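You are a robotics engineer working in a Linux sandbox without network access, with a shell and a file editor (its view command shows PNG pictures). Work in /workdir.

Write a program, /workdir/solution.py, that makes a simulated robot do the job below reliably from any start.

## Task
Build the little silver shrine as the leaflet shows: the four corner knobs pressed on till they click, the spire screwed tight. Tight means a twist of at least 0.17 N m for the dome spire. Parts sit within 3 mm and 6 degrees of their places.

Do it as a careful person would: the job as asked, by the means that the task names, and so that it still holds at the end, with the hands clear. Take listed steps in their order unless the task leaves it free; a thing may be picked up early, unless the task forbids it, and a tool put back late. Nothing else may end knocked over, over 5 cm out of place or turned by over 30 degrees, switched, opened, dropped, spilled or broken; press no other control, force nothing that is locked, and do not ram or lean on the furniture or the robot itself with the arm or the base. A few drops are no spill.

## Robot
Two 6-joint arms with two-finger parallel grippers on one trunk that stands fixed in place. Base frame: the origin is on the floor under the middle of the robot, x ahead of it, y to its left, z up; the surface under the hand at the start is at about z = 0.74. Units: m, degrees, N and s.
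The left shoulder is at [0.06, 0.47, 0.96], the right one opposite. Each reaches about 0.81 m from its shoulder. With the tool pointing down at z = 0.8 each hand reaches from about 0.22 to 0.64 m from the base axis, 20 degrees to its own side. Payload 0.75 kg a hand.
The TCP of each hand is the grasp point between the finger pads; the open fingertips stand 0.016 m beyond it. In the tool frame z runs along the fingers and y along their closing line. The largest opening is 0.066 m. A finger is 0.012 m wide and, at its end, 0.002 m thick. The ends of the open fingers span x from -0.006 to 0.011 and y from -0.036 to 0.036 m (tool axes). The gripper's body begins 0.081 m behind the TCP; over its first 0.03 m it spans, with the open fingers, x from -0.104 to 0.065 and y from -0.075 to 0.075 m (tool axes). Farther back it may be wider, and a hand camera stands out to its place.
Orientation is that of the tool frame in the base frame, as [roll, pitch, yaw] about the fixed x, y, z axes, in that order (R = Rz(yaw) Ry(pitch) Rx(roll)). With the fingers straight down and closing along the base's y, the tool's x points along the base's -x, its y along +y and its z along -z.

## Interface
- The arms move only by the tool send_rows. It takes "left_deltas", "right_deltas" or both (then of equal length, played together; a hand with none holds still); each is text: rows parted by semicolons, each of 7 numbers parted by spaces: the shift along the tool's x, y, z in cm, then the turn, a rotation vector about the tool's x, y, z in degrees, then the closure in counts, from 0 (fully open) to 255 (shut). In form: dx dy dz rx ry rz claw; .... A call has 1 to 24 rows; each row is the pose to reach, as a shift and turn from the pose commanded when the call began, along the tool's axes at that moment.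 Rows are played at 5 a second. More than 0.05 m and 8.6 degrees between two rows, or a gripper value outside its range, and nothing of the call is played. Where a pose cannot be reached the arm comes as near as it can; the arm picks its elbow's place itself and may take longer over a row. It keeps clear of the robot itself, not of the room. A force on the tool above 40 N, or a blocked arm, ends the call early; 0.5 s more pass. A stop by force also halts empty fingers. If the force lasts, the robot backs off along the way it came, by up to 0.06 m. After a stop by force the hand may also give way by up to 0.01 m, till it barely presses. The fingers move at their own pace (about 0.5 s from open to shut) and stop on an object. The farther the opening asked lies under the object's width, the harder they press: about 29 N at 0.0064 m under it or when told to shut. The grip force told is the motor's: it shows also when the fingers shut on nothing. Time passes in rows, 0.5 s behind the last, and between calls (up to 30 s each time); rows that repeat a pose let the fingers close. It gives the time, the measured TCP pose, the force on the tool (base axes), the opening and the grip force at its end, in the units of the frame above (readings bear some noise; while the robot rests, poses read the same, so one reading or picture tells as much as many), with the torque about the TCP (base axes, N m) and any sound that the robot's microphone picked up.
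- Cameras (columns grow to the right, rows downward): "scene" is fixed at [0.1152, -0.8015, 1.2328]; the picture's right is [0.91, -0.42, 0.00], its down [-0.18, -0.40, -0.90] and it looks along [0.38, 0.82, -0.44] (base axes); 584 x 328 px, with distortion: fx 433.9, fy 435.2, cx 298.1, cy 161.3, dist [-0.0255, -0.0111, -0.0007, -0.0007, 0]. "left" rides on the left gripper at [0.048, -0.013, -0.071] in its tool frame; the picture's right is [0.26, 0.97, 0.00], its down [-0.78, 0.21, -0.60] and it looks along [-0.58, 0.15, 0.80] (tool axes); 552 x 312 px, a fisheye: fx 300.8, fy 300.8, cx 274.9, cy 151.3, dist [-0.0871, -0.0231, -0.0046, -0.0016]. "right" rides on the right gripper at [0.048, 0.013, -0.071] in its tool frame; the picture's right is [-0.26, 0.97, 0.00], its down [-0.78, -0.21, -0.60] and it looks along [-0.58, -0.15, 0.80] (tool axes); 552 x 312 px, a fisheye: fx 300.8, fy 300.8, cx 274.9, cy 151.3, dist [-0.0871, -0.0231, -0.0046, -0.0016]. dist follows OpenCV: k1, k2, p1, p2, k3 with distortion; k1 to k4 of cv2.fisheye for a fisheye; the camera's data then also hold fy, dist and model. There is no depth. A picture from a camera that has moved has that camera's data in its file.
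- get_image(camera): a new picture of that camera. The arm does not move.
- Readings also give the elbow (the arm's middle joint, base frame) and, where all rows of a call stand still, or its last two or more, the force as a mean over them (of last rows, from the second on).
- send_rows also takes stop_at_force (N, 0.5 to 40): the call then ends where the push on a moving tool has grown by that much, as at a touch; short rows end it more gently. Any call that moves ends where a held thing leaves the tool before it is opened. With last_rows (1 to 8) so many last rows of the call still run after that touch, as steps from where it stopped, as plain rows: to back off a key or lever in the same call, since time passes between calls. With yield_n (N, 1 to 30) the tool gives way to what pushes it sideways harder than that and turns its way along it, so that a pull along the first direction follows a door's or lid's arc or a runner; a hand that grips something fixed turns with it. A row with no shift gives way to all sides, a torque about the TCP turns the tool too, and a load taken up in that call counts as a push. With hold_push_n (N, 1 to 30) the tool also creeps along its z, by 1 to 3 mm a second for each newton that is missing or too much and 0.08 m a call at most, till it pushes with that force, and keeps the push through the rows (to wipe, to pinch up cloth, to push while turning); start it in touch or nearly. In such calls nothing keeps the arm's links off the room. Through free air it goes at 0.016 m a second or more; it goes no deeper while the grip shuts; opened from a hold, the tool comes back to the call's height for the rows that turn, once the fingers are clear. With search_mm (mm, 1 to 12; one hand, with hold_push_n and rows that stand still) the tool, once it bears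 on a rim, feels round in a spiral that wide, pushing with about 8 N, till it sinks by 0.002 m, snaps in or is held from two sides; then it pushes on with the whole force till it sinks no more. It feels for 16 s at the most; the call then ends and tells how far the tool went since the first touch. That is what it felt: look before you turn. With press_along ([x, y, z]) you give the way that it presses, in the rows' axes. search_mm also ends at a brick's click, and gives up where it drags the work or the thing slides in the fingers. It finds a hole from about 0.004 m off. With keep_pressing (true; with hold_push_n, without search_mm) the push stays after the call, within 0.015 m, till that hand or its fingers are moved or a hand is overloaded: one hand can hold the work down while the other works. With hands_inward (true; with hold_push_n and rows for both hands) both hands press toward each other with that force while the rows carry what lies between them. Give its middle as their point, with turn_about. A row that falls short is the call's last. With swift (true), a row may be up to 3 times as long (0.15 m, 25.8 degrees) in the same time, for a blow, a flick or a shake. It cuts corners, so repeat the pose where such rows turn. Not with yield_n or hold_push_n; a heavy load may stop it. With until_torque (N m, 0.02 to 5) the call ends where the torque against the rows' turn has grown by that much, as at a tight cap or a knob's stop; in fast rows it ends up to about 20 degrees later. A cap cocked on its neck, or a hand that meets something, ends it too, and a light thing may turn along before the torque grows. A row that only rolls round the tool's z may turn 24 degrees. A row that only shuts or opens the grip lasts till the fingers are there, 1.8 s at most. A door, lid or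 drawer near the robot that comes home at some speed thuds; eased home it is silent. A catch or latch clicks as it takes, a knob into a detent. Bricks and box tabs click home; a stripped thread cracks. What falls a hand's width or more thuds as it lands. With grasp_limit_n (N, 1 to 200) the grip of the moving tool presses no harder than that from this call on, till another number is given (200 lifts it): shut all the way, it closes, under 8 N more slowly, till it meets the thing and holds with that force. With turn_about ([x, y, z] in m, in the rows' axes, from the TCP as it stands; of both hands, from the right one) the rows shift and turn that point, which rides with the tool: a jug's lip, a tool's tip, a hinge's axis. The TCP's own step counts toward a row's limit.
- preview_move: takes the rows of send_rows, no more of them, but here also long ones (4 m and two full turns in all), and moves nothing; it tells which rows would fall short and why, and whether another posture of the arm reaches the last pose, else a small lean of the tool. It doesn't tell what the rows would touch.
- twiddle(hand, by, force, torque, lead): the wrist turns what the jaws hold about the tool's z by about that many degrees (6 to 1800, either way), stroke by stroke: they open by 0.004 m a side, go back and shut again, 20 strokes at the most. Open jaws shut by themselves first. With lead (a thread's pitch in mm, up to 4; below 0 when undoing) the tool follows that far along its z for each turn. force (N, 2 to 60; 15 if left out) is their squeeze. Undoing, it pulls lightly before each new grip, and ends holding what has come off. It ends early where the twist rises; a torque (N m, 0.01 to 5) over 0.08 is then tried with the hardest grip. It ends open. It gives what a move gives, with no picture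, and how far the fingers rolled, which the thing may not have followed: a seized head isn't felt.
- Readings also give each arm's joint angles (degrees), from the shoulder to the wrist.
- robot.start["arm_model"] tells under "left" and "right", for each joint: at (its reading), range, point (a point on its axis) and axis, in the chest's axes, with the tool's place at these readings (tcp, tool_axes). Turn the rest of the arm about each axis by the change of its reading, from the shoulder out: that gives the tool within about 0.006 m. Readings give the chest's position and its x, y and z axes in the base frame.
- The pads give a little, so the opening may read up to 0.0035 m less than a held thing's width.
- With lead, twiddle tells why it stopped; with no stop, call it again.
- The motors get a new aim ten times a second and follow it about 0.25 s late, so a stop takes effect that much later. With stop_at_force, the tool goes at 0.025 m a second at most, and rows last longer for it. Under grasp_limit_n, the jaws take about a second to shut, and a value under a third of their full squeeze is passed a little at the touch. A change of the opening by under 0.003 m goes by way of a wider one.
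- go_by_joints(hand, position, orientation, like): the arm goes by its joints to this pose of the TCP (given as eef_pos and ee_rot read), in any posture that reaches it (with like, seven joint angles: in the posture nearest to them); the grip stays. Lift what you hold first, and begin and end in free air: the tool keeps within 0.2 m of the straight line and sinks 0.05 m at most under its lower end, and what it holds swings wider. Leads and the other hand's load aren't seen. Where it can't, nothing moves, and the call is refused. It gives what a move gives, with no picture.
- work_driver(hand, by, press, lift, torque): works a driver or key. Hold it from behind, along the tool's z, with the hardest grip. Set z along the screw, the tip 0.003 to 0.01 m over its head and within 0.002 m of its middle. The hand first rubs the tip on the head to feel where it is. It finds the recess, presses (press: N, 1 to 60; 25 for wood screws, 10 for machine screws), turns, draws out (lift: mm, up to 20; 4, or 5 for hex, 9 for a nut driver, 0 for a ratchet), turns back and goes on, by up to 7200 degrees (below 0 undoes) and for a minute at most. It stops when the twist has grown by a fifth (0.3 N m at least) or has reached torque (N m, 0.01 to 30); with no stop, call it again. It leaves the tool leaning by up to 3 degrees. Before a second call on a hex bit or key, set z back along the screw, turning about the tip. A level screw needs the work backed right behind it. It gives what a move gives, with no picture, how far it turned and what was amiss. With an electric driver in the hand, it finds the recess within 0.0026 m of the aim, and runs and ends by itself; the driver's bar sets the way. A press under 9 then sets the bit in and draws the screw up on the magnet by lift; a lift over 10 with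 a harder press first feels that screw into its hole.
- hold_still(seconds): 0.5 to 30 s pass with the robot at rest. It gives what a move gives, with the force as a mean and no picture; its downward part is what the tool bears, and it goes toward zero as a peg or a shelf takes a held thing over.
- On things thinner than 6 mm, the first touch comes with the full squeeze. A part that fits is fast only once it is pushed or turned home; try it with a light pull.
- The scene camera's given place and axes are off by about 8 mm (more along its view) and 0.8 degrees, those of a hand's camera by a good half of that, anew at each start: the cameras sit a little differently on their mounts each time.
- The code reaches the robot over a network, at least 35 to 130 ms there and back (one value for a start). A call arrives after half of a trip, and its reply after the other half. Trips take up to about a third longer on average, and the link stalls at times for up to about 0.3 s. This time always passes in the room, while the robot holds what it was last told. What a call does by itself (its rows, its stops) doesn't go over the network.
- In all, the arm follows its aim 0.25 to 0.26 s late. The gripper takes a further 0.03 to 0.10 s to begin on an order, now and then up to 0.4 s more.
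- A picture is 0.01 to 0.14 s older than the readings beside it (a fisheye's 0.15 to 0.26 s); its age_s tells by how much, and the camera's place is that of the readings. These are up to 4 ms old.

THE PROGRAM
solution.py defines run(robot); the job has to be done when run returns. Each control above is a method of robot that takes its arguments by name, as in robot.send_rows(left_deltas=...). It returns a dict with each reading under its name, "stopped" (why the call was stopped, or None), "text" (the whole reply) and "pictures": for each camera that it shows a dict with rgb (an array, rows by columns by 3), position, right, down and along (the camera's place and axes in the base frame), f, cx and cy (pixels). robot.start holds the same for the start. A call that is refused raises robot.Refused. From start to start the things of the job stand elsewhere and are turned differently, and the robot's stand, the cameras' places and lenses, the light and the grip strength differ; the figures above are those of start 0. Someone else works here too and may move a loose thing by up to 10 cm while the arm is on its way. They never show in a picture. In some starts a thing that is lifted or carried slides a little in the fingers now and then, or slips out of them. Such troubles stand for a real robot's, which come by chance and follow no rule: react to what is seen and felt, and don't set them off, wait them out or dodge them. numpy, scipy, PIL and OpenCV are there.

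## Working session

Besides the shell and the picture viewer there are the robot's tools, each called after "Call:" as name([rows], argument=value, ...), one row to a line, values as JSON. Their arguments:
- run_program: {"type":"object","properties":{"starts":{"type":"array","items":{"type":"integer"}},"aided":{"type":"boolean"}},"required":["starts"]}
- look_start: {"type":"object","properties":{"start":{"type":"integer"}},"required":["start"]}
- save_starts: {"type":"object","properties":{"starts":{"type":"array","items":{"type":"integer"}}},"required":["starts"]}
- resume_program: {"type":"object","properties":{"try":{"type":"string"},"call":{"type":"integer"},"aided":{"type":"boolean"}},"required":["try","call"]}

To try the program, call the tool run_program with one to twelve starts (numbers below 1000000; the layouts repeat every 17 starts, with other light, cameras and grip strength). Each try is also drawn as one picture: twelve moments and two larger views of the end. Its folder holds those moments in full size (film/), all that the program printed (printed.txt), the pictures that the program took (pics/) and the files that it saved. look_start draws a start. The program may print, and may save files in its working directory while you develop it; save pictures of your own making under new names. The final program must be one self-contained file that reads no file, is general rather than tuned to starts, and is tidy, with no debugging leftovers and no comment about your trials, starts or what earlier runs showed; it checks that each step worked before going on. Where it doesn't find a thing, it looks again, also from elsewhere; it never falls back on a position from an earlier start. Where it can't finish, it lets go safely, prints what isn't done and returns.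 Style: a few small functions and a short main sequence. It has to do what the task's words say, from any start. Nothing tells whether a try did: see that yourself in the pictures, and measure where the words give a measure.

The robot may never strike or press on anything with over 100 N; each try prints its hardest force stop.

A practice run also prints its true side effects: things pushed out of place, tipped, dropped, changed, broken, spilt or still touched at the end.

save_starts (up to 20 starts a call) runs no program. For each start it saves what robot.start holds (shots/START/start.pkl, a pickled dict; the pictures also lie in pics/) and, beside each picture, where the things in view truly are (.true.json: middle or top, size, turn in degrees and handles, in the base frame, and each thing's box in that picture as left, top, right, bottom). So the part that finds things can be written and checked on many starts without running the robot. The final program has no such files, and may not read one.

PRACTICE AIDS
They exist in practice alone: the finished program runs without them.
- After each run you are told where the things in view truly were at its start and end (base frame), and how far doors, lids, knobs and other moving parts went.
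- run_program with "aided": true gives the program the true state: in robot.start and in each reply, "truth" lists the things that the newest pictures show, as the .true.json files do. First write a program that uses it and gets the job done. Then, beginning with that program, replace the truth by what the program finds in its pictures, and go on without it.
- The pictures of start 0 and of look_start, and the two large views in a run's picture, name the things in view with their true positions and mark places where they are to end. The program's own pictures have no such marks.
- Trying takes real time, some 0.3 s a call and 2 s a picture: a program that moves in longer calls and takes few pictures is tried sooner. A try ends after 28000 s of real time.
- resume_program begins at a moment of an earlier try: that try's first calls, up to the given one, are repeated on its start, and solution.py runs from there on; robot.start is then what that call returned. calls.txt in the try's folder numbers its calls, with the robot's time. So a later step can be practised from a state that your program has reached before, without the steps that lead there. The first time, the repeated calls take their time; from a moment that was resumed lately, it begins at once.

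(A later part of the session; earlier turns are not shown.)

```bash
cd /workdir && cat src/h_*.py src/i_*.py
```

```text
# ---------------------------------------------------------------- planning

SPINS = [turn(k * 15 * DEG * Z) for k in range(24)]
LEANS = [0] + [sign * lean * DEG for lean in (8, 16, 24, 31, 37, 43, 48, 54, 62, 76, 90) for sign in (1, -1)]
SKEWS = [0] + [sign * skew * DEG for skew in (3, 6, 10, 14, 18, 22, 26) for sign in (1, -1)]
PAD_X = 2.5 * MM
HOVER = 0.045
STROKE = 88 * DEG
RELAY_COST = 12
FARTHEST_PLINTH = 0.54

Move = namedtuple("Move", "cost arm part grasp goal")
Goal = namedtuple("Goal", "pose cost base", defaults=(0, None))
NO_MOVE = Move(np.inf, None, None, None, None)


class Grasp:
    """A way to hold a part: the tool's pose in the part's frame, and the point between the pads in the tool's.

    For more reach the fingers may come at a plate askew (entry); it lies flat between them once it is lifted.
    """

    def __init__(self, kind, tool, pads, skew=0.0, cost=0.0):
        self.kind, self.tool, self.pads, self.skew, self.cost = kind, tool, pads, skew, cost
        self.point = apply(tool, pads)
        self.entry = tool @ shift(pads) @ turn(skew * X) @ shift(-pads)
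        self.wide, self.ajar = (min(kind.width + extra, FULL_OPENING) for extra in (16 * MM, 8 * MM))

    def spun(self, spin):
        return Grasp(self.kind, spin @ self.tool, self.pads, self.skew)

    def fits(self, opening):
        """Whether shut fingers at this opening have the part between them."""
        return max(1.2 * MM, self.kind.width - 5 * MM) < opening < self.kind.width + 2 * MM + 0.025 * abs(self.skew)


def grasps(kind, most_lean):
    """The grasps of a kind, the plainest first, apart from their spin about the part's axis."""
    for skew in SKEWS if kind.flat else [0]:
        for lean in (lean for lean in LEANS if abs(lean) <= min(most_lean, 54 * DEG if kind.flat else np.pi)):
            point = np.array([12 * MM * np.sin(lean) * kind.flat, 0, kind.grip_height])
            for depth in (10, 13.5):
                pads = np.array([PAD_X, 0, depth * MM])
                yield Grasp(kind, shift(point) @ turn((np.pi + lean) * Y) @ shift(-pads), pads, skew,
                            (lean / (16 * DEG)) ** 2 + 2 * abs(skew) / DEG + 2 * (depth > 10))


def backed(tool, distance):
    return tool @ shift(-distance * Z)


def raised(pose, height):
    return shift(height * Z) @ pose


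def pose_cost(bench, arm, tool, opening, points, rise, level=0.0):
    """How awkward it is to come down to this pose from so high; infinite where it can't be done."""
    if tool[2, 2] > -0.55:
        return np.inf
    room = min(arm.room(tool), arm.room(raised(tool, rise)), arm.room(backed(tool, 0.025)))
    if room < 0:
        return np.inf
    gaps, height = bench.gaps(tool, opening, points, level)
    if gaps.min() < 2 * MM or height < 0.5 * MM:
        return np.inf
    crowding = 3 * np.log1p((np.clip(1 - gaps / (12 * MM), 0, 1) ** 2).sum())
    return (crowding + max(0, 3 - height / MM) + max(0, 2 - room / (5 * DEG)) ** 2 + (arm.joints_for(tool)[5] / 3) ** 2
            + (np.arccos(min(1, -tool[2, 2])) / (25 * DEG)) ** 2)


def put_costs(bench, arm, grasp, goal, points):
    """The cost of setting the part down at the goal, for each spin of the grasp; a base should be in view."""
    kind, costs = grasp.kind, np.full(24, np.inf)
    level = apply(goal.pose, kind.shape.cloud)[:, 2].min()
    toward = (goal.base.at - goal.pose[:3, 3]) * [1, 1, 0] / 0.06 if goal.base else 0 * Z
    for spin in range(0, 24, 12 if kind.flat else 1):
        tool = goal.pose @ SPINS[spin] @ grasp.tool
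        rise = kind.depth + 0.014 if goal.base else 0.025
        costs[spin] = pose_cost(bench, arm, tool, grasp.ajar, points, rise, level) + 2 * (length(toward) + toward @ tool[:3, 0])
    return costs


def plan_move(bench, arm, part, goals, points, most_lean=np.pi):
    """The cheapest way for the arm to take the part to one of the goals."""
    best = NO_MOVE
    for grasp in grasps(part.kind, most_lean):
        if grasp.cost + min(goal.cost for goal in goals) >= best.cost:
            continue
        pick = np.full(24, np.inf)
        for spin in range(0, 24, 12 if part.kind.flat else 1):
            pick[spin] = grasp.cost + pose_cost(bench, arm, part.pose @ SPINS[spin] @ grasp.entry, grasp.wide, points, 0.025)
        for goal in goals:
            if goal.cost + pick.min() < best.cost:
                put = put_costs(bench, arm, grasp, goal, points)
                total = goal.cost + pick + (put.min() if part.kind.round else np.minimum(put, np.roll(put, 12)))
                if total.min() < best.cost:
                    best = Move(total.min(), arm, part, grasp.spun(SPINS[total.argmin()]), goal)
    return best


def surroundings(bench, part):
    """The obstacles that there will be when this part's turn comes."""
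    earlier = LEAFLET[:LEAFLET.index(part.kind)]
    shrine = [Part(kind, bench.plinth.pose @ place) for kind in earlier for place in kind.places]
    return bench.obstacles(shrine + [other for other in bench.parts if other is not part and other.kind not in earlier])


def plan_fitting(bench, part, points):
    """The cheapest way to take the part straight to a place on the shrine."""
    places = bench.open_places(part.kind)[:1 if part.kind.round else None]
    goals = [Goal(bench.plinth.pose @ place, 0, bench.top) for place in places]
    return plan_move(bench, bench.builder, part, goals, points, part.kind.lean)


def effort(bench, part, points):
    """A measure of what it would take to get the part from where it is onto the shrine."""
    far = 2000 * max(0, bench.builder.distance(part.at) - 0.45)
    if part.pose[2, 2] > 0.5:
        return min(plan_fitting(bench, part, points).cost, 100 + far)
    upright = Goal(bench.dropped(part.kind, shift(part.at)))
    return 1000 + min(5 * plan_move(bench, bench.builder, part, [upright], points).cost, 400 + far)


def free_spots(bench, part, orientations):
    """Some poses on the board with room for the part, which suit the building arm alone or both arms."""
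    kind, points = part.kind, bench.others(part)
    tree = cKDTree(points[points[:, 2] > TRAY_TOP + MM, :2])
    margin = min(kind.high[0], 0.03) + 0.015
    xs, ys = (np.arange(low + margin, high - margin, 0.01) for low, high in bench.board.T)
    spots = np.array([[x, y, TRAY_TOP] for x in xs for y in ys])
    free = np.array([tree.query(spots[:, None, :2] + apply(turned, kind.shape.cloud[::3])[:, :2])[0].min(1)
                     for turned in orientations])
    free[:, tree.query(spots[:, :2])[0] < kind.high[1]] = 0
    near_shrine = np.maximum(0, 0.15 + kind.high[0] - length((spots - bench.plinth.at)[:, :2]))
    costs = (np.where(free > 6 * MM, np.maximum(0, 0.05 - free) / 0.015, np.inf) + near_shrine / 0.02
             + np.maximum(0, 0.31 - spots[:, 0]) / 0.02 + (np.maximum(0, bench.builder.distance(spots) - 0.53) / 0.03) ** 2)
    helper = bench.other_arm(bench.builder)
    for reach in (np.inf, 0.66, 0.57):
        left = costs + (np.maximum(0, helper.distance(spots) - reach) / 0.015) ** 2
        for _ in range(3):
            turned, spot = np.unravel_index(left.argmin(), left.shape)
            if left.min() < np.inf:
                yield bench.dropped(kind, shift(spots[spot]) @ orientations[turned])
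            left[turned, length(spots - spots[spot]) < 0.04] = np.inf


def resting_places(bench, part):
    """Where a part might be set down for a new grip: in an empty holder, or on the board."""
    kind = part.kind
    if kind.holder:
        return [Goal(holder.pose, 0, holder) for holder in bench.holders if holder.kind is kind.holder
                and all(length(other.at - holder.at) > 0.012 for other in bench.loose(kind))]
    poses = list(free_spots(bench, part, SPINS[:1] if kind.round else SPINS[:12:2]))
    if part.pose[2, 2] < 0.5:
        poses += [bench.dropped(kind, pose @ spin @ turn(kind.lying * Y)) for pose in poses[::4] for spin in SPINS[::3]]
    return [Goal(pose) for pose in poses]


def plan_relay(bench, part):
    """A move that leaves the part handier than it is now, if one is worth while."""
    later, now = surroundings(bench, part), bench.others(part)
    limit = effort(bench, part, later) - RELAY_COST
    if limit < 3:
        return None
    goals = [goal._replace(cost=effort(bench, Part(part.kind, goal.pose), later)) for goal in resting_places(bench, part)]
    goals = sorted((goal for goal in goals if goal.cost < limit), key=lambda goal: goal.cost)
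    best = min((plan_move(bench, arm, part, goals, now) for arm in bench.arms if goals),
               key=lambda move: move.cost, default=NO_MOVE)
    return best if best.cost < limit else None


def next_move(bench, kind):
    """What to do next toward fitting a part of this kind; first, parts that the shrine would hem in are moved off."""
    if kind in (PILLAR, ROOF) and not bench.built(kind):
        for part in bench.loose():
            if part.kind is not kind and length((part.at - bench.plinth.at)[:2]) < 0.14 + part.kind.high[0]:
                relay = plan_relay(bench, part)
                if relay:
                    return relay
    fittings = [plan_fitting(bench, part, bench.others(part)) for part in bench.loose(kind)]
    fittings = sorted((move for move in fittings if move.cost < np.inf), key=lambda move: move.cost)
    if fittings:
        fitting = fittings[-1 if kind.flat else 0]
        return plan_relay(bench, fitting.part) or fitting
    for part in bench.loose(kind):
        relay = plan_relay(bench, part)
        if relay:
            return relay
    raise Trouble(f"no {kind.name} was found within reach")


def plan_drag(bench, pin):
    """A move by its centre pin that draws the plinth toward the building arm, clear of everything else."""
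    arm, plinth = bench.builder, bench.plinth
    points = bench.others(plinth)
    tree, cloud, goals = cKDTree(points[:, :2]), plinth.cloud()[:, :2], []
    for angle in arm.bearing(plinth.at) + np.arange(-60, 61, 15) * DEG:
        for distance in np.arange(0.01, 0.11, 0.01):
            step = -distance * np.array([np.cos(angle), np.sin(angle), 0])
            free = tree.query(cloud + step[:2])[0].min()
            if free < min(6 * MM, tree.query(cloud)[0].min()):
                break
            far = max(0, arm.distance(plinth.at + step) - FARTHEST_PLINTH + 0.04)
            goals.append(Goal(shift(step) @ pin.pose, far / (4 * MM) + distance / 0.02 + max(0, 0.04 - free) / (4 * MM)))
    goals = sorted(goals, key=lambda goal: goal.cost)[:4]
    return plan_move(bench, arm, pin, goals, bench.others(None), CENTRE_PIN.lean) if goals else NO_MOVE


def plan_way(bench, arm, goal):
    """Joint angles that lead to a pose, over everything on the bench."""
    points, load = bench.others(arm.load), arm.load

    def clearance(tool):
        gaps, height = bench.gaps(tool, arm.opening, points)
        if load:
            local = apply(inverse(tool @ arm.hold), points)
            gaps = np.r_[gaps, np.maximum(load.kind.low - local, local - load.kind.high).max(1).min()]
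        return min(gaps.min(), height)

    def leg(end, height, share):
        rise = max(0, height - end[2, 3])
        return [arm.within_reach(righted(raised(end, rise * part), 1 - part * (1 - share)))
                for part in np.linspace(0, 1, int(rise / 0.04) + 2)[1:]]

    ends = arm.tool, goal
    margins = [min(0.7 * clearance(end), clearance(end) - 3 * MM) for end in ends]
    hang = max(0.02, apply(arm.hold, load.kind.shape.cloud)[:, 2].max()) if load else 0.02
    lowest = 0.835 + hang if length(goal[:2, 3] - arm.tool[:2, 3]) > 0.04 else 0
    for allowance, share in ((0, 1), (0, 0.5), (0, 0), (5 * MM, 1), (5 * MM, 0)):
        for height in (lowest, *np.arange(max(lowest, 0.85) + 0.03, 1.13, 0.03)):
            stops = leg(ends[0], height, share) + leg(goal, height, share)[::-1]
            way = arm.through(stops + [goal])
            tools = (arm.true_pose(q) for a, b in zip([arm.q] + way, way) for q in ((a + b) / 2, b))
            if min(map(arm.room, stops)) > -2 * DEG and all(
                    clearance(tool) + allowance > min(0.02, *(margin + 0.2 * length(tool[:2, 3] - end[:2, 3])
                                                              for margin, end in zip(margins, ends))) for tool in tools):
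                return way
    raise Trouble(f"the {arm.side} arm has no clear way")


# ------------------------------------------------------------- recognition
# Pictures are laid flat on the board's plane. There a part shows as the shadow that it would cast from the camera.

CELL = 1.5 * MM
MAP_CORNER = np.array([0.16, -0.66, TRAY_TOP])
MAP = MAP_CORNER + CELL * np.stack(np.meshgrid(np.arange(420), np.arange(680), 0), -1)[:, :, 0]


class Overhead:
    """A picture laid flat: how much each cell counts, and its evidence for (above zero) or against each material."""

    def __init__(self, picture):
        camera = picture.pose
        sight = apply(inverse(camera), MAP)
        pixels = picture.project(sight)
        self.eye = camera[:3, 3]
        self.weight = sample(picture.free, pixels) * (sight[..., 2] > 0.35 * length(sight))
        self.weight *= np.minimum(1, 0.33 / length(sight)).astype(np.float32) ** 3
        self.evidence = {name: (2 * sample(picture.made_of[name], pixels) - 1) * self.weight
                         for name in ("gold", "silver", "felt")}

    def cells(self, points):
        scale = (self.eye[2] - TRAY_TOP) / np.maximum(self.eye[2] - points[..., 2:], 0.05)
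        return (self.eye + (points - self.eye) * scale - MAP_CORNER)[..., :2] / CELL

    def raised(self, layer, height):
        """A layer as it lies on a plane at that height."""
        origin, across = self.cells(MAP[[0, 0], [0, 1]] + (height - TRAY_TOP) * Z)
        scale = across[0] - origin[0]
        return cv2.warpAffine(layer, np.c_[scale * np.eye(2), origin], layer.shape[::-1], flags=cv2.WARP_INVERSE_MAP | 1)

    def shadow(self, solids, pose, margin=4):
        """The cells that the solids cover, as a small picture, and where its corner lies."""
        outlines = [self.cells(apply(pose, points)) for points in solids]
        low, high = np.vstack(outlines).min(0).astype(int) - margin, np.vstack(outlines).max(0).astype(int) + margin
        covered = np.zeros((high - low + 2)[::-1], np.uint8)
        for outline in outlines:
            cv2.fillConvexPoly(covered, cv2.convexHull((16 * (outline - low)).astype(np.int32)), 1, shift=4)
        return covered, low

    def support(self, kind, pose, reach):
        """For each sideways step of a part, how well its shadow is filled and left bare around; and what that counts."""
        covered, low = self.shadow(kind.showing, pose)
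        border = cv2.dilate(covered, np.ones((7, 7), np.uint8)) - covered
        pattern = (covered / covered.sum() - border / border.sum()).astype(np.float32)
        return (cv2.matchTemplate(cut(self.evidence[kind.shape.colour], low - reach, np.add(pattern.shape, 2 * reach)),
                                  pattern, cv2.TM_CCORR), (abs(pattern) * cut(self.weight, low, pattern.shape)).sum())

    def explain(self, part):
        """Takes a known part's shadow out of the evidence."""
        covered, low = self.shadow(part.kind.shape.solids, part.pose)
        left = 1 - cut(cv2.dilate(covered, np.ones((3, 3), np.uint8)), -low, self.weight.shape)
        for layer in (self.weight, *self.evidence.values()):
            layer *= left


def cut(image, corner, shape):
    """A piece of an image, with zeros where it reaches beyond."""
    return cv2.warpAffine(image, np.c_[np.eye(2), -corner], (int(shape[1]), int(shape[0])), flags=cv2.INTER_NEAREST)


def mosaic(views, material, height):
    """The share of the views that show the material, for each cell of a plane at that height."""
    weight = sum(view.raised(view.weight, height) for view in views)
    return (sum(view.raised(view.evidence[material], height) for view in views) + weight) / (2 * weight + 0.3)


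def blobs(views, kind, count):
    """The places with most of the kind's material in a patch of its size."""
    radius = kind.high[0] / CELL
    share = mosaic(views, kind.shape.colour, TRAY_TOP + kind.waist)
    patches = cv2.GaussianBlur(share, (0, 0), radius * 0.6) - cv2.GaussianBlur(share, (0, 0), radius * 1.2)
    peaks = (patches >= cv2.dilate(patches, np.ones((int(radius) * 2 + 1,) * 2))) & (patches > 0.03)
    return MAP[peaks][np.argsort(-patches[peaks])[:count]]


def rests(bench, kind, place):
    """The ways in which a part may rest with its middle over a place: upright, lying or tipped off the board."""
    yaws = [0] if kind.round else np.arange(0, 360 if kind is PLINTH else 180, 7.5) * DEG
    tilts = [np.eye(4)]
    if kind.lying:
        tilts += [turn(yaw * Z) @ turn(kind.lying * Y) for yaw in np.arange(0, 360, 20) * DEG]
    elif kind in (SEAT, DOME, ROOF):
        beyond = np.r_[place[:2] - bench.board[1], bench.board[0] - place[:2]]
        tilts += [turn(tilt * DEG * (Y, -X, -Y, X)[beyond.argmax()]) for tilt in ((7,) if kind is ROOF else (15, 25, 35))
                  if -6 * MM < beyond.max() < 1.2 * kind.high[0]]
    for tilt in tilts:
        for yaw in yaws:
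            yield bench.dropped(kind, shift(place) @ tilt @ turn(yaw * Z) @ shift(-kind.waist * Z))


def best_rest(views, bench, kind, place, reach, apart=False):
    """The best (score, pose) for a part near a place; with apart, each view may be off by itself."""
    views = [view for view in views if cut(view.weight, view.cells(place).astype(int) - 10, (21, 21)).mean() > 0.1]
    reach, best = int(reach / CELL), (0, None)
    for pose in rests(bench, kind, place) if views else ():
        scores, counts = zip(*(view.support(kind, pose, reach) for view in views))
        total = sum(scores)
        score = (sum(each.max() for each in scores) if apart else total.max()) / (sum(counts) + 0.3)
        if score > best[0]:
            row, column = np.unravel_index(total.argmax(), total.shape)
            best = score, shift(CELL * np.array([column - reach, row - reach, 0])) @ pose
    return best


def recognise(views, bench, kinds):
    """Finds a part for each of the kinds, where the views show one."""
    found = []
    for kind in sorted(kinds, key=LARGEST_FIRST.index):
        score, pose = max((best_rest(views, bench, kind, place, 0.01 + 0.3 * kind.high[0]) for place in blobs(views, kind, 12)),
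                          key=lambda entry: entry[0], default=(0, None))
        if score > 0.3:
            score, pose = best_rest(views, bench, kind, apply(pose, kind.waist * Z), 0.005)
        if score > 0.38:
            found.append(Part(kind, pose))
            for view in views:
                view.explain(found[-1])
    return found


def largest_patch(mask):
    _, labels, stats, _ = cv2.connectedComponentsWithStats(cv2.morphologyEx(mask.astype(np.uint8), cv2.MORPH_OPEN, np.ones((5, 5))))
    if len(stats) < 2:
        raise Trouble("the board and the leaflet were not found")
    return labels == 1 + stats[1:, cv2.CC_STAT_AREA].argmax()


def find_furniture(views, bench):
    """Finds the board by its felt, and the foot of the easel by the leaflet behind it."""
    felt = MAP[largest_patch(mosaic(views, "felt", TRAY_TOP) > 0.7)][:, :2]
    bench.board = np.percentile(felt, [0.3, 99.7], axis=0) + np.array([[-1], [1]]) * BOARD_RIM
    leaflet = largest_patch((mosaic(views, "silver", TRAY_TOP) > 0.6) & (MAP[..., 0] > bench.board[1, 0] + 0.005))
    rows = np.flatnonzero(leaflet.any(1))
    foot = MAP[rows, leaflet[rows].argmax(1)][len(rows) // 4:-len(rows) // 4]
    bench.easel = np.polyfit(foot[:, 1], foot[:, 0], 1)
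```

```bash
cd /workdir && cat src/j_*.py src/k_*.py src/l_*.py
```

```text
# ------------------------------------------------------------------ survey

STATIONS = {"right": [(0.3, -0.4), (0.45, -0.4), (0.42, -0.15)], "left": [(0.45, 0.15), (0.3, 0)]}
STATION_SHIFTS = [(0, 0), (-0.04, 0.07), (0.04, -0.07), (-0.05, -0.08)]


def park(bench, arm):
    if arm in bench.unparked:
        arm.follow(plan_way(bench, arm, shift([0.27, -0.42 * arm.sign, 1.06]) @ pointing_down(0)))
        bench.unparked.remove(arm)


def travel(bench, arm, goal):
    """Takes an arm to a pose, or as near as it reaches; the other arm first goes out of its way."""
    park(bench, bench.other_arm(arm))
    bench.unparked = [arm]
    arm.follow(plan_way(bench, arm, arm.within_reach(goal)))


def survey(bench, arm):
    """Pictures all round from the arm's stations, which are shifted from one survey to the next."""
    height = max([1.0] + [part.cloud()[:, 2].max() + 0.07 for part in bench.built()])
    pictures = []
    arm.preset(FULL_OPENING)
    for count, station in enumerate(STATIONS[arm.side]):
        place = np.r_[np.add(station, STATION_SHIFTS[bench.surveys % len(STATION_SHIFTS)]), height]
        for yaw in (-100, -35, 35, 100)[::(-1) ** count]:
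            travel(bench, arm, shift(place) @ pointing_down(arm.bearing(place) + yaw * DEG))
            pictures.append(arm.look())
    return pictures


def circle(bench, arm, point):
    """Pictures of a point from several sides, with the wrist in several postures."""
    bearing, pictures = arm.bearing(point), []
    for yaw, lean, toward in ((-70, 20, 0), (0, 25, 0), (50, 10, 40), (130, 20, -30)):
        for distance, more in ((0.2, 0), (0.24, 10), (0.28, 15), (0.32, 25), (0.38, 35), (0.44, 45)):
            turned = pointing_down(bearing + yaw * DEG * arm.sign, min(lean + more, 55) * DEG, bearing + toward * DEG)
            pose = arm.viewing(point, turned, distance)
            if arm.room(pose) > 0 and pose[2, 3] > 0.92 and bench.gaps(pose, FULL_OPENING, point[None])[0].min() > 0.01:
                travel(bench, arm, pose)
                pictures.append(arm.look())
                break
    return pictures


def sight_plinth(pictures, guesses):
    """The guess, or its half turn, at which the pictures show the plinth best; and the clear sightings there."""
    best = (0.4, None, [])
    for guess in (guess @ spin for guess in guesses for spin in SPINS[::12]):
        fits = [Fit(picture, PLINTH.shape, guess, slack(20, 20, 20, 4, 4, 4), reach=36, spreads=(6, 4, 3, 2, 1.3, 1.1))
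                for picture in pictures]
        whole = [(picture, fit) for picture, fit in zip(pictures, fits) if fit.seen > 0.6]
        score = sum(fit.score for _, fit in whole) / (len(whole) + 0.2)
        if score > best[0]:
            best = score, guess, [(picture, fit) for picture, fit in whole if fit.score > 0.42]
    _, guess, sightings = best
    if not sightings:
        raise Trouble("the plinth was not found")
    return nudge(guess, np.median([step_to(guess, fit.pose) for _, fit in sightings], 0) * [1, 1, 0, 0, 0, 1]), sightings


def find_plinth(bench, pictures):
    views = [Overhead(picture) for picture in pictures]
    find_furniture(views, bench)
    found = [best_rest(views, bench, PLINTH, place, 0.035, apart=True) for place in blobs(views, PLINTH, 12)
             if bench.on_board(place)]
    guesses = [pose for score, pose in sorted(found, key=lambda entry: -entry[0])[:2] if score > 0]
    return sight_plinth(pictures, guesses + [plinth.pose for plinth in bench.built(PLINTH)])[0]


def calibrate(bench):
    """Finds the cameras' mounts, the plinth and the joints' offsets; gives the pictures that this took."""
    pictures, plinth = [], None
    for arm in bench.arms:
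        own = survey(bench, arm)
        find_mount(arm, own)
        plinth = find_plinth(bench, own) if plinth is None else plinth
        pictures += own + circle(bench, arm, plinth[:3, 3] + 0.02 * Z)
    plinth, sightings = sight_plinth(pictures, [plinth])
    bench.parts = [Part(PLINTH, find_offsets(bench.arms, sightings, plinth), PLINTH.places[0])]
    return pictures


def take_stock(bench):
    """Looks over the bench and finds every part that is not built in; for a missing one it looks from elsewhere too."""
    pictures = []
    for _ in range(2):
        bench.surveys += 1
        if not bench.parts:
            pictures += calibrate(bench)
        else:
            pictures += [picture for arm in bench.arms for picture in survey(bench, arm)]
            if not bench.built(ROOF):
                bench.update(bench.plinth, find_plinth(bench, pictures))
        views = [Overhead(picture) for picture in pictures]
        find_furniture(views, bench)
        for view in views:
            for part in bench.built():
                view.explain(part)
        wanted = [kind for kind in LEAFLET for _ in bench.open_places(kind)]
        bench.parts = bench.built() + recognise(views, bench, wanted)
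        bench.holders += [Part(part.kind.holder, part.pose) for part in bench.loose() if part.kind.holder
                          and all(length(part.at - holder.at) > 0.015 for holder in bench.holders)]
        if len(bench.loose()) == len(wanted):
            return


# ---------------------------------------------------------------- handling

def see_loose(bench, part, picture):
    """Puts a loose part's pose right by a close picture, trying the like ways in which it may rest."""
    def fit_from(guess):
        upright, lying = guess[2, 2] > 0.998, guess[2, 2] < 0.5
        turns = (1, 1, 3) if upright else (3, 3, 12) if lying else (8, 8, 3)
        fit = Fit(picture, kind.shape, guess, slack(6, 6, 2, *turns), 20, screens=bench.screens(part))
        return (fit.score + 0.05 * upright) * min(1, fit.seen / 0.4), fit.pose

    kind = part.kind
    others = [pose for pose in rests(bench, kind, apply(part.pose, kind.waist * Z)) if not kind.holder
              and pose[:3, 2] @ part.pose[:3, 2] > 0.7 and (kind.round or abs(pose[:3, 0] @ part.pose[:3, 0]) > 0.995)]
    score, pose = max(map(fit_from, [part.pose] + others), key=lambda entry: entry[0])
    if score < 0.4:
        raise Trouble(f"the {kind.name} is not where it was")
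    part.pose = pose


def see_base(bench, base, picture, again=False):
    """Puts the pose of the shrine or of a holder right by a picture, if it is in view."""
    guess, spreads, reach = ((base.pose, slack(1, 1, 1, 0.4, 0.4, 0.6), 0) if again else
                             (righted(base.pose), slack(4, 4, 2, 0.7, 0.7, 2), 12))
    fit = Fit(picture, base.kind.shape, guess, spreads, reach, screens=bench.screens(base))
    if fit.seen > 0.08 and fit.score > 0.3:
        bench.update(base, fit.pose)
    elif fit.seen > 0.2:
        raise Trouble(f"the {base.kind.name} is not where it was")


def see_held(arm, picture):
    """Finds how the part sits in the fingers, where it may have slid."""
    about = {"about": apply(arm.hold, arm.grasp.point), "pose": arm.hold}
    same = Fit(picture, arm.load.kind.shape, arm.hold, slack(1.5, 0.7, 1.5, 0.7, 2, 1, **about), camera=arm.mount)
    slid = Fit(picture, arm.load.kind.shape, arm.hold, slack(4, 1, 4, 1.5, 8, 2, **about), 20, camera=arm.mount,
               spreads=(8, 6, 4, 3, 2, 1.3, 1.1))
    best = slid if slid.score > same.score + 0.1 else same
    if best.score > 0.3:
        arm.hold = best.pose
    arm.load.pose = arm.tool @ arm.hold


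def take_hold(arm, part, grasp):
    """Brings the open fingers down on both sides of a part, and shuts them."""
    goal = part.pose @ grasp.entry
    arm.slide(backed(goal, 0.02))
    arm.line_up(backed(goal, 0.02), grasp.pads, 1.5 * MM)
    arm.slide(raised(goal, 0.006), pace=0.007)
    arm.line_up(goal, grasp.pads, 0.7 * MM)
    for height in (2.5 * MM, 0):
        arm.dip(apply(goal, grasp.pads)[2] + height, grasp.pads)
    miss = apply(inverse(arm.tool) @ part.pose, grasp.point) - grasp.pads
    arm.set_opening(0)
    if not grasp.fits(arm.opening):
        raise Trouble(f"the fingers missed the {part.kind.name}")
    arm.load, arm.grasp, arm.hold = part, grasp, shift(miss * [1, 0, 1]) @ inverse(grasp.tool)


def pick(bench, move):
    """Lifts a part, unless it turns out to lie otherwise than the move was planned for."""
    arm, part, believed = move.arm, move.part, move.part.pose
    arm.preset(move.grasp.wide)
    travel(bench, arm, backed(part.pose @ move.grasp.entry, HOVER))
    see_loose(bench, part, arm.look())
    change = step_to(believed, part.pose)
    if length(change[:3]) > 8 * MM or length(change[3:]) > 8 * DEG:
        return False
    take_hold(arm, part, move.grasp)
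    arm.slide(raised(arm.tool, 0.024), pace=0.008)
    if not move.grasp.fits(arm.opening):
        raise Trouble(f"the {part.kind.name} slipped out")
    see_held(arm, arm.look())
    return True


def best_spin(bench, arm, part, grasp, goal):
    """The part's handiest spin at the goal, as it sits in the fingers or else as it was meant to."""
    for tool in (inverse(arm.hold), grasp.tool) if arm.load else (grasp.tool,):
        costs = put_costs(bench, arm, Grasp(part.kind, tool, grasp.pads), goal, bench.others(part))
        costs = costs if part.kind.round else costs[::12]
        if costs.min() < np.inf:
            return SPINS[costs.argmin() * 24 // len(costs)]
    raise Trouble(f"there is no room to set the {part.kind.name} down")


def release(bench, arm):
    """Opens the fingers as far as there is room, and draws them back."""
    part, grasp = arm.load, arm.grasp
    arm.load = None
    arm.lean(1.5, grasp.pads)
    roomy = bench.gaps(arm.tool, grasp.wide, bench.others(part))[0].min() > 2 * MM
    arm.set_opening(grasp.wide if roomy else grasp.ajar)
    arm.slide(backed(arm.tool, 0.025), arm.within_reach(backed(arm.tool, HOVER)), pace=0.008)


def put_down(bench, arm, pose):
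    """Stands the held part on the board."""
    part = arm.load
    travel(bench, arm, raised(pose @ inverse(arm.hold), 0.03))
    see_held(arm, arm.look())
    goal = pose @ inverse(arm.hold)
    arm.slide(raised(goal, 0.005), pace=0.008)
    arm.dip(apply(goal, arm.grasp.pads)[2] - MM, arm.grasp.pads)
    arm.lean(3, arm.grasp.pads)
    pose = shift((part.at - pose[:3, 3]) * [1, 1, 0]) @ pose
    release(bench, arm)
    part.pose = pose


def sink(arm, seat):
    """Works the held part down to its seat, feeling round where it sticks; tells whether it got there."""
    def gap():
        return arm.load.at[2] - seat[2, 3]

    depth, foot, radii = arm.load.kind.depth, arm.hold[:3, 3], [7, 5.5, 4.5, 3.5]
    arm.line_up(raised(seat, depth) @ inverse(arm.hold), foot, 0.4 * MM)
    arm.dip(seat[2, 3] + depth - 5 * MM, foot)
    moving = gap() < depth - 2 * MM
    while gap() > min(depth / 2, 5 * MM):
        before = gap()
        if moving:
            arm.slide(raised(arm.tool, -min(before + 2 * MM, 10 * MM)), pace=0.004, steady=False)
        elif radii:
            arm.stir(foot, radii.pop() * MM)
        else:
            return False
        moving = before - gap() > 2 * MM
    arm.lean(5, foot)
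    return True


def set_in(bench, arm, base, place):
    """Fits the held part to its place on the shrine or on a holder."""
    def above(height):
        return raised(base.pose @ place, kind.depth + height) @ inverse(arm.hold)

    kind = arm.load.kind
    travel(bench, arm, above(0.025))
    for _ in range(3):
        for height in (0.009, None):
            picture = arm.look()
            see_held(arm, picture)
            see_base(bench, base, picture, again=not height)
            if height:
                arm.slide(above(height), pace=0.008)
        if sink(arm, base.pose @ place):
            return
        arm.slide(above(0.012), arm.within_reach(above(0.025)), pace=0.008)
    raise Trouble(f"the {kind.name} would not go in")


def click(bench, arm, clicked):
    """Presses the held knob, harder and harder, till more clicks than so many have been heard."""
    for force in (12, 16, 20):
        if bench.clicked() <= clicked:
            arm.lean(force, arm.hold[:3, 3], rows=5)


def check_seated(bench, part, picture):
    """Makes sure that a part stands in its place on the shrine."""
    see_base(bench, bench.top, picture)
    fit = Fit(picture, part.kind.shape, part.pose, slack(2, 2, 3, 2, 2, 2), 10, screens=bench.screens(part))


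def carry_out(bench, move):
    """Takes a part to its goal: a place on the shrine, a holder or a spot on the board."""
    arm, part, goal, clicked = move.arm, move.part, move.goal, bench.clicked()
    base = goal.base
    place = goal.pose if base is None else inverse(base.pose) @ goal.pose
    if part.kind is ROOF and base:
        spin = best_spin(bench, arm, part, move.grasp, goal)
        travel(bench, arm, raised(goal.pose @ spin @ move.grasp.tool, ROOF.depth + 0.01))
        see_base(bench, base, arm.look())
    if not pick(bench, move):
        return
    place = place @ best_spin(bench, arm, part, move.grasp, goal)
    if base is None:
        return put_down(bench, arm, place)
    set_in(bench, arm, base, place)
    if part.kind is KNOB:
        click(bench, arm, clicked)
    release(bench, arm)
    part.pose = base.pose @ place
    if base.place is not None:
        part.place = base.place @ place
        check_seated(bench, part, arm.look())


def draw_near(bench):
    """Drags the plinth by its centre pin to where the hand can reach the top of the shrine."""
    plinth, place = bench.plinth, CENTRE_PIN.places[0]
    move = plan_drag(bench, Part(CENTRE_PIN, plinth.pose @ place))
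    if move is not NO_MOVE:
        arm, grasp = move.arm, move.grasp
        arm.preset(grasp.wide)
        travel(bench, arm, backed(move.part.pose @ grasp.entry, HOVER))
        see_base(bench, plinth, arm.look())
        move.part.pose = plinth.pose @ place
        take_hold(arm, move.part, grasp)
        arm.slide(shift((move.goal.pose[:3, 3] - move.part.at) * [1, 1, 0]) @ arm.tool, pace=0.006)
        bench.update(plinth, shift((move.part.at - apply(plinth.pose, place[:3, 3])) * [1, 1, 0]) @ plinth.pose)
        release(bench, arm)
        plinth.pose = sight_plinth(circle(bench, arm, plinth.at + 0.02 * Z), [plinth.pose])[0]


def grip_in_place(bench, part):
    """Takes hold of a part that stands on the shrine."""
    move = plan_move(bench, bench.builder, part, [Goal(part.pose)], bench.others(part), part.kind.lean)
    if move is NO_MOVE:
        raise Trouble(f"the {part.kind.name} cannot be reached")
    move.arm.preset(move.grasp.wide)
    travel(bench, move.arm, backed(part.pose @ move.grasp.tool, 0.03))
    see_base(bench, bench.top, move.arm.look())
    take_hold(move.arm, part, move.grasp)


def click_knobs(bench):
    """Presses the knobs once more, in turn, while any has not clicked or has popped off again."""
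    knobs = bench.built(KNOB)
    for knob in knobs:
        if bench.clicked() < len(knobs):
            grip_in_place(bench, knob)
            click(bench, bench.builder, bench.clicked())
            release(bench, bench.builder)
            knob.pose = bench.plinth.pose @ knob.place
    if bench.clicked() < len(knobs):
        raise Trouble("a knob would not click")


def roll(arm, angle, pace, **options):
    """Turns the last joint alone to an angle, by pace a row; tells why it was stopped, if it was."""
    if arm.aim is None:
        arm.take_aim()
    turns = np.linspace(0, angle - arm.aim[5], int(abs(angle - arm.aim[5]) / pace) + 2)[1:]
    return arm.send([arm.aim + by * ROLL for by in turns], **options)


def centre_on_spire(bench, arm, spire):
    """A grasp whose turning axis is the spire's, found from two opposite views; the hand ends above it."""
    pads = 10 * MM * Z
    tool = shift(SPIRE.grip_height * Z) @ turn(np.pi * Y) @ shift(-pads)
    q = arm.joints_for(righted(spire.pose) @ tool)
    arm.preset(Grasp(SPIRE, tool, pads).wide)
    travel(bench, arm, backed(arm.true_pose(q + (STROKE - q[5]) * ROLL), 0.02))
    places = []
    for angle in (STROKE, -STROKE):
        roll(arm, angle, 20 * DEG)
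        arm.play([arm.aim])
        fit = Fit(arm.look(), SPIRE.shape, righted(spire.pose), slack(3, 3, 2, 0.5, 0.5, 1), 15)
        if fit.score < 0.4:
            raise Trouble("the spire is not on its stud")
        places.append(fit.pose[:3, 3])
    spire.pose = shift(np.mean(places, 0) - spire.at) @ righted(spire.pose)
    q = arm.joints_for(spire.pose @ tool)
    return Grasp(SPIRE, inverse(spire.pose) @ arm.true_pose(q + (-STROKE - q[5]) * ROLL), pads)


def screw_tight(bench):
    """Runs the spire down in strokes of the last joint till it stops, then tightens it slowly."""
    arm, spire = bench.builder, bench.built(SPIRE)[0]
    grasp = centre_on_spire(bench, arm, spire)
    take_hold(arm, spire, grasp)
    arm.load, seated = None, False
    for _ in range(20):
        arm.lean(3)
        if seated:
            bench.tight = bool(roll(arm, arm.q[5] + 40 * DEG, 2 * DEG, until_torque=0.2))
        else:
            seated = bool(roll(arm, STROKE, 8 * DEG, until_torque=0.08))
        arm.lean(0)
        arm.set_opening(grasp.wide)
        if bench.tight:
            break
        roll(arm, -STROKE, 20 * DEG)
        arm.play([arm.aim])
        arm.set_opening(0)
    arm.set_opening(FULL_OPENING)
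    arm.slide(backed(arm.tool, 0.02), arm.within_reach(backed(arm.tool, 0.06)))
    if not bench.tight:
        raise Trouble("the spire would not get tight")


# --------------------------------------------------------------------- job

def build(bench):
    """Goes through the leaflet's steps that are still open."""
    if not bench.built(SEAT) and bench.builder.distance(bench.plinth.at) > FARTHEST_PLINTH:
        draw_near(bench)
    for kind in LEAFLET:
        for _ in range(6 * len(kind.places)):
            if bench.open_places(kind):
                carry_out(bench, next_move(bench, kind))
        if bench.open_places(kind):
            raise Trouble(f"the {kind.name} was not fitted")
        click_knobs(bench)
    if not bench.tight:
        screw_tight(bench)
    click_knobs(bench)


def let_go(bench, arm):
    """Frees a hand after a trouble: what it still holds is set down, and it backs away."""
    part = arm.load
    if part and part.place is None and arm.grasp.fits(arm.opening):
        arm.slide(arm.within_reach(raised(arm.tool, 0.025)), pace=0.008)
        for goal in resting_places(bench, part):
            with suppress(Trouble):
                spin = best_spin(bench, arm, part, arm.grasp, goal)
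                if goal.base is None:
                    return put_down(bench, arm, goal.pose @ spin)
                set_in(bench, arm, goal.base, spin)
                return release(bench, arm)
    arm.load = None
    arm.set_opening(arm.opening + 0.012)
    arm.slide(arm.within_reach(backed(arm.tool, HOVER)), pace=0.008)


def run(robot):
    bench = Bench(robot)
    for _ in range(8):
        try:
            take_stock(bench)
            build(bench)
            break
        except (Trouble, robot.Refused) as trouble:
            print("Trouble:", trouble)
            for arm in list(bench.unparked):
                with suppress(Trouble, robot.Refused):
                    let_go(bench, arm)
    for arm in bench.arms:
        with suppress(Trouble, robot.Refused):
            park(bench, arm)
    missing = [kind.name for kind in LEAFLET if len(bench.built(kind)) < len(kind.places)]
    missing += ["clicking the knobs"] * (bench.clicked() < 4) + ["tightening the spire"] * (not bench.tight)
    print("Not done: " + ", ".join(missing) if missing else "The shrine is built.")
```

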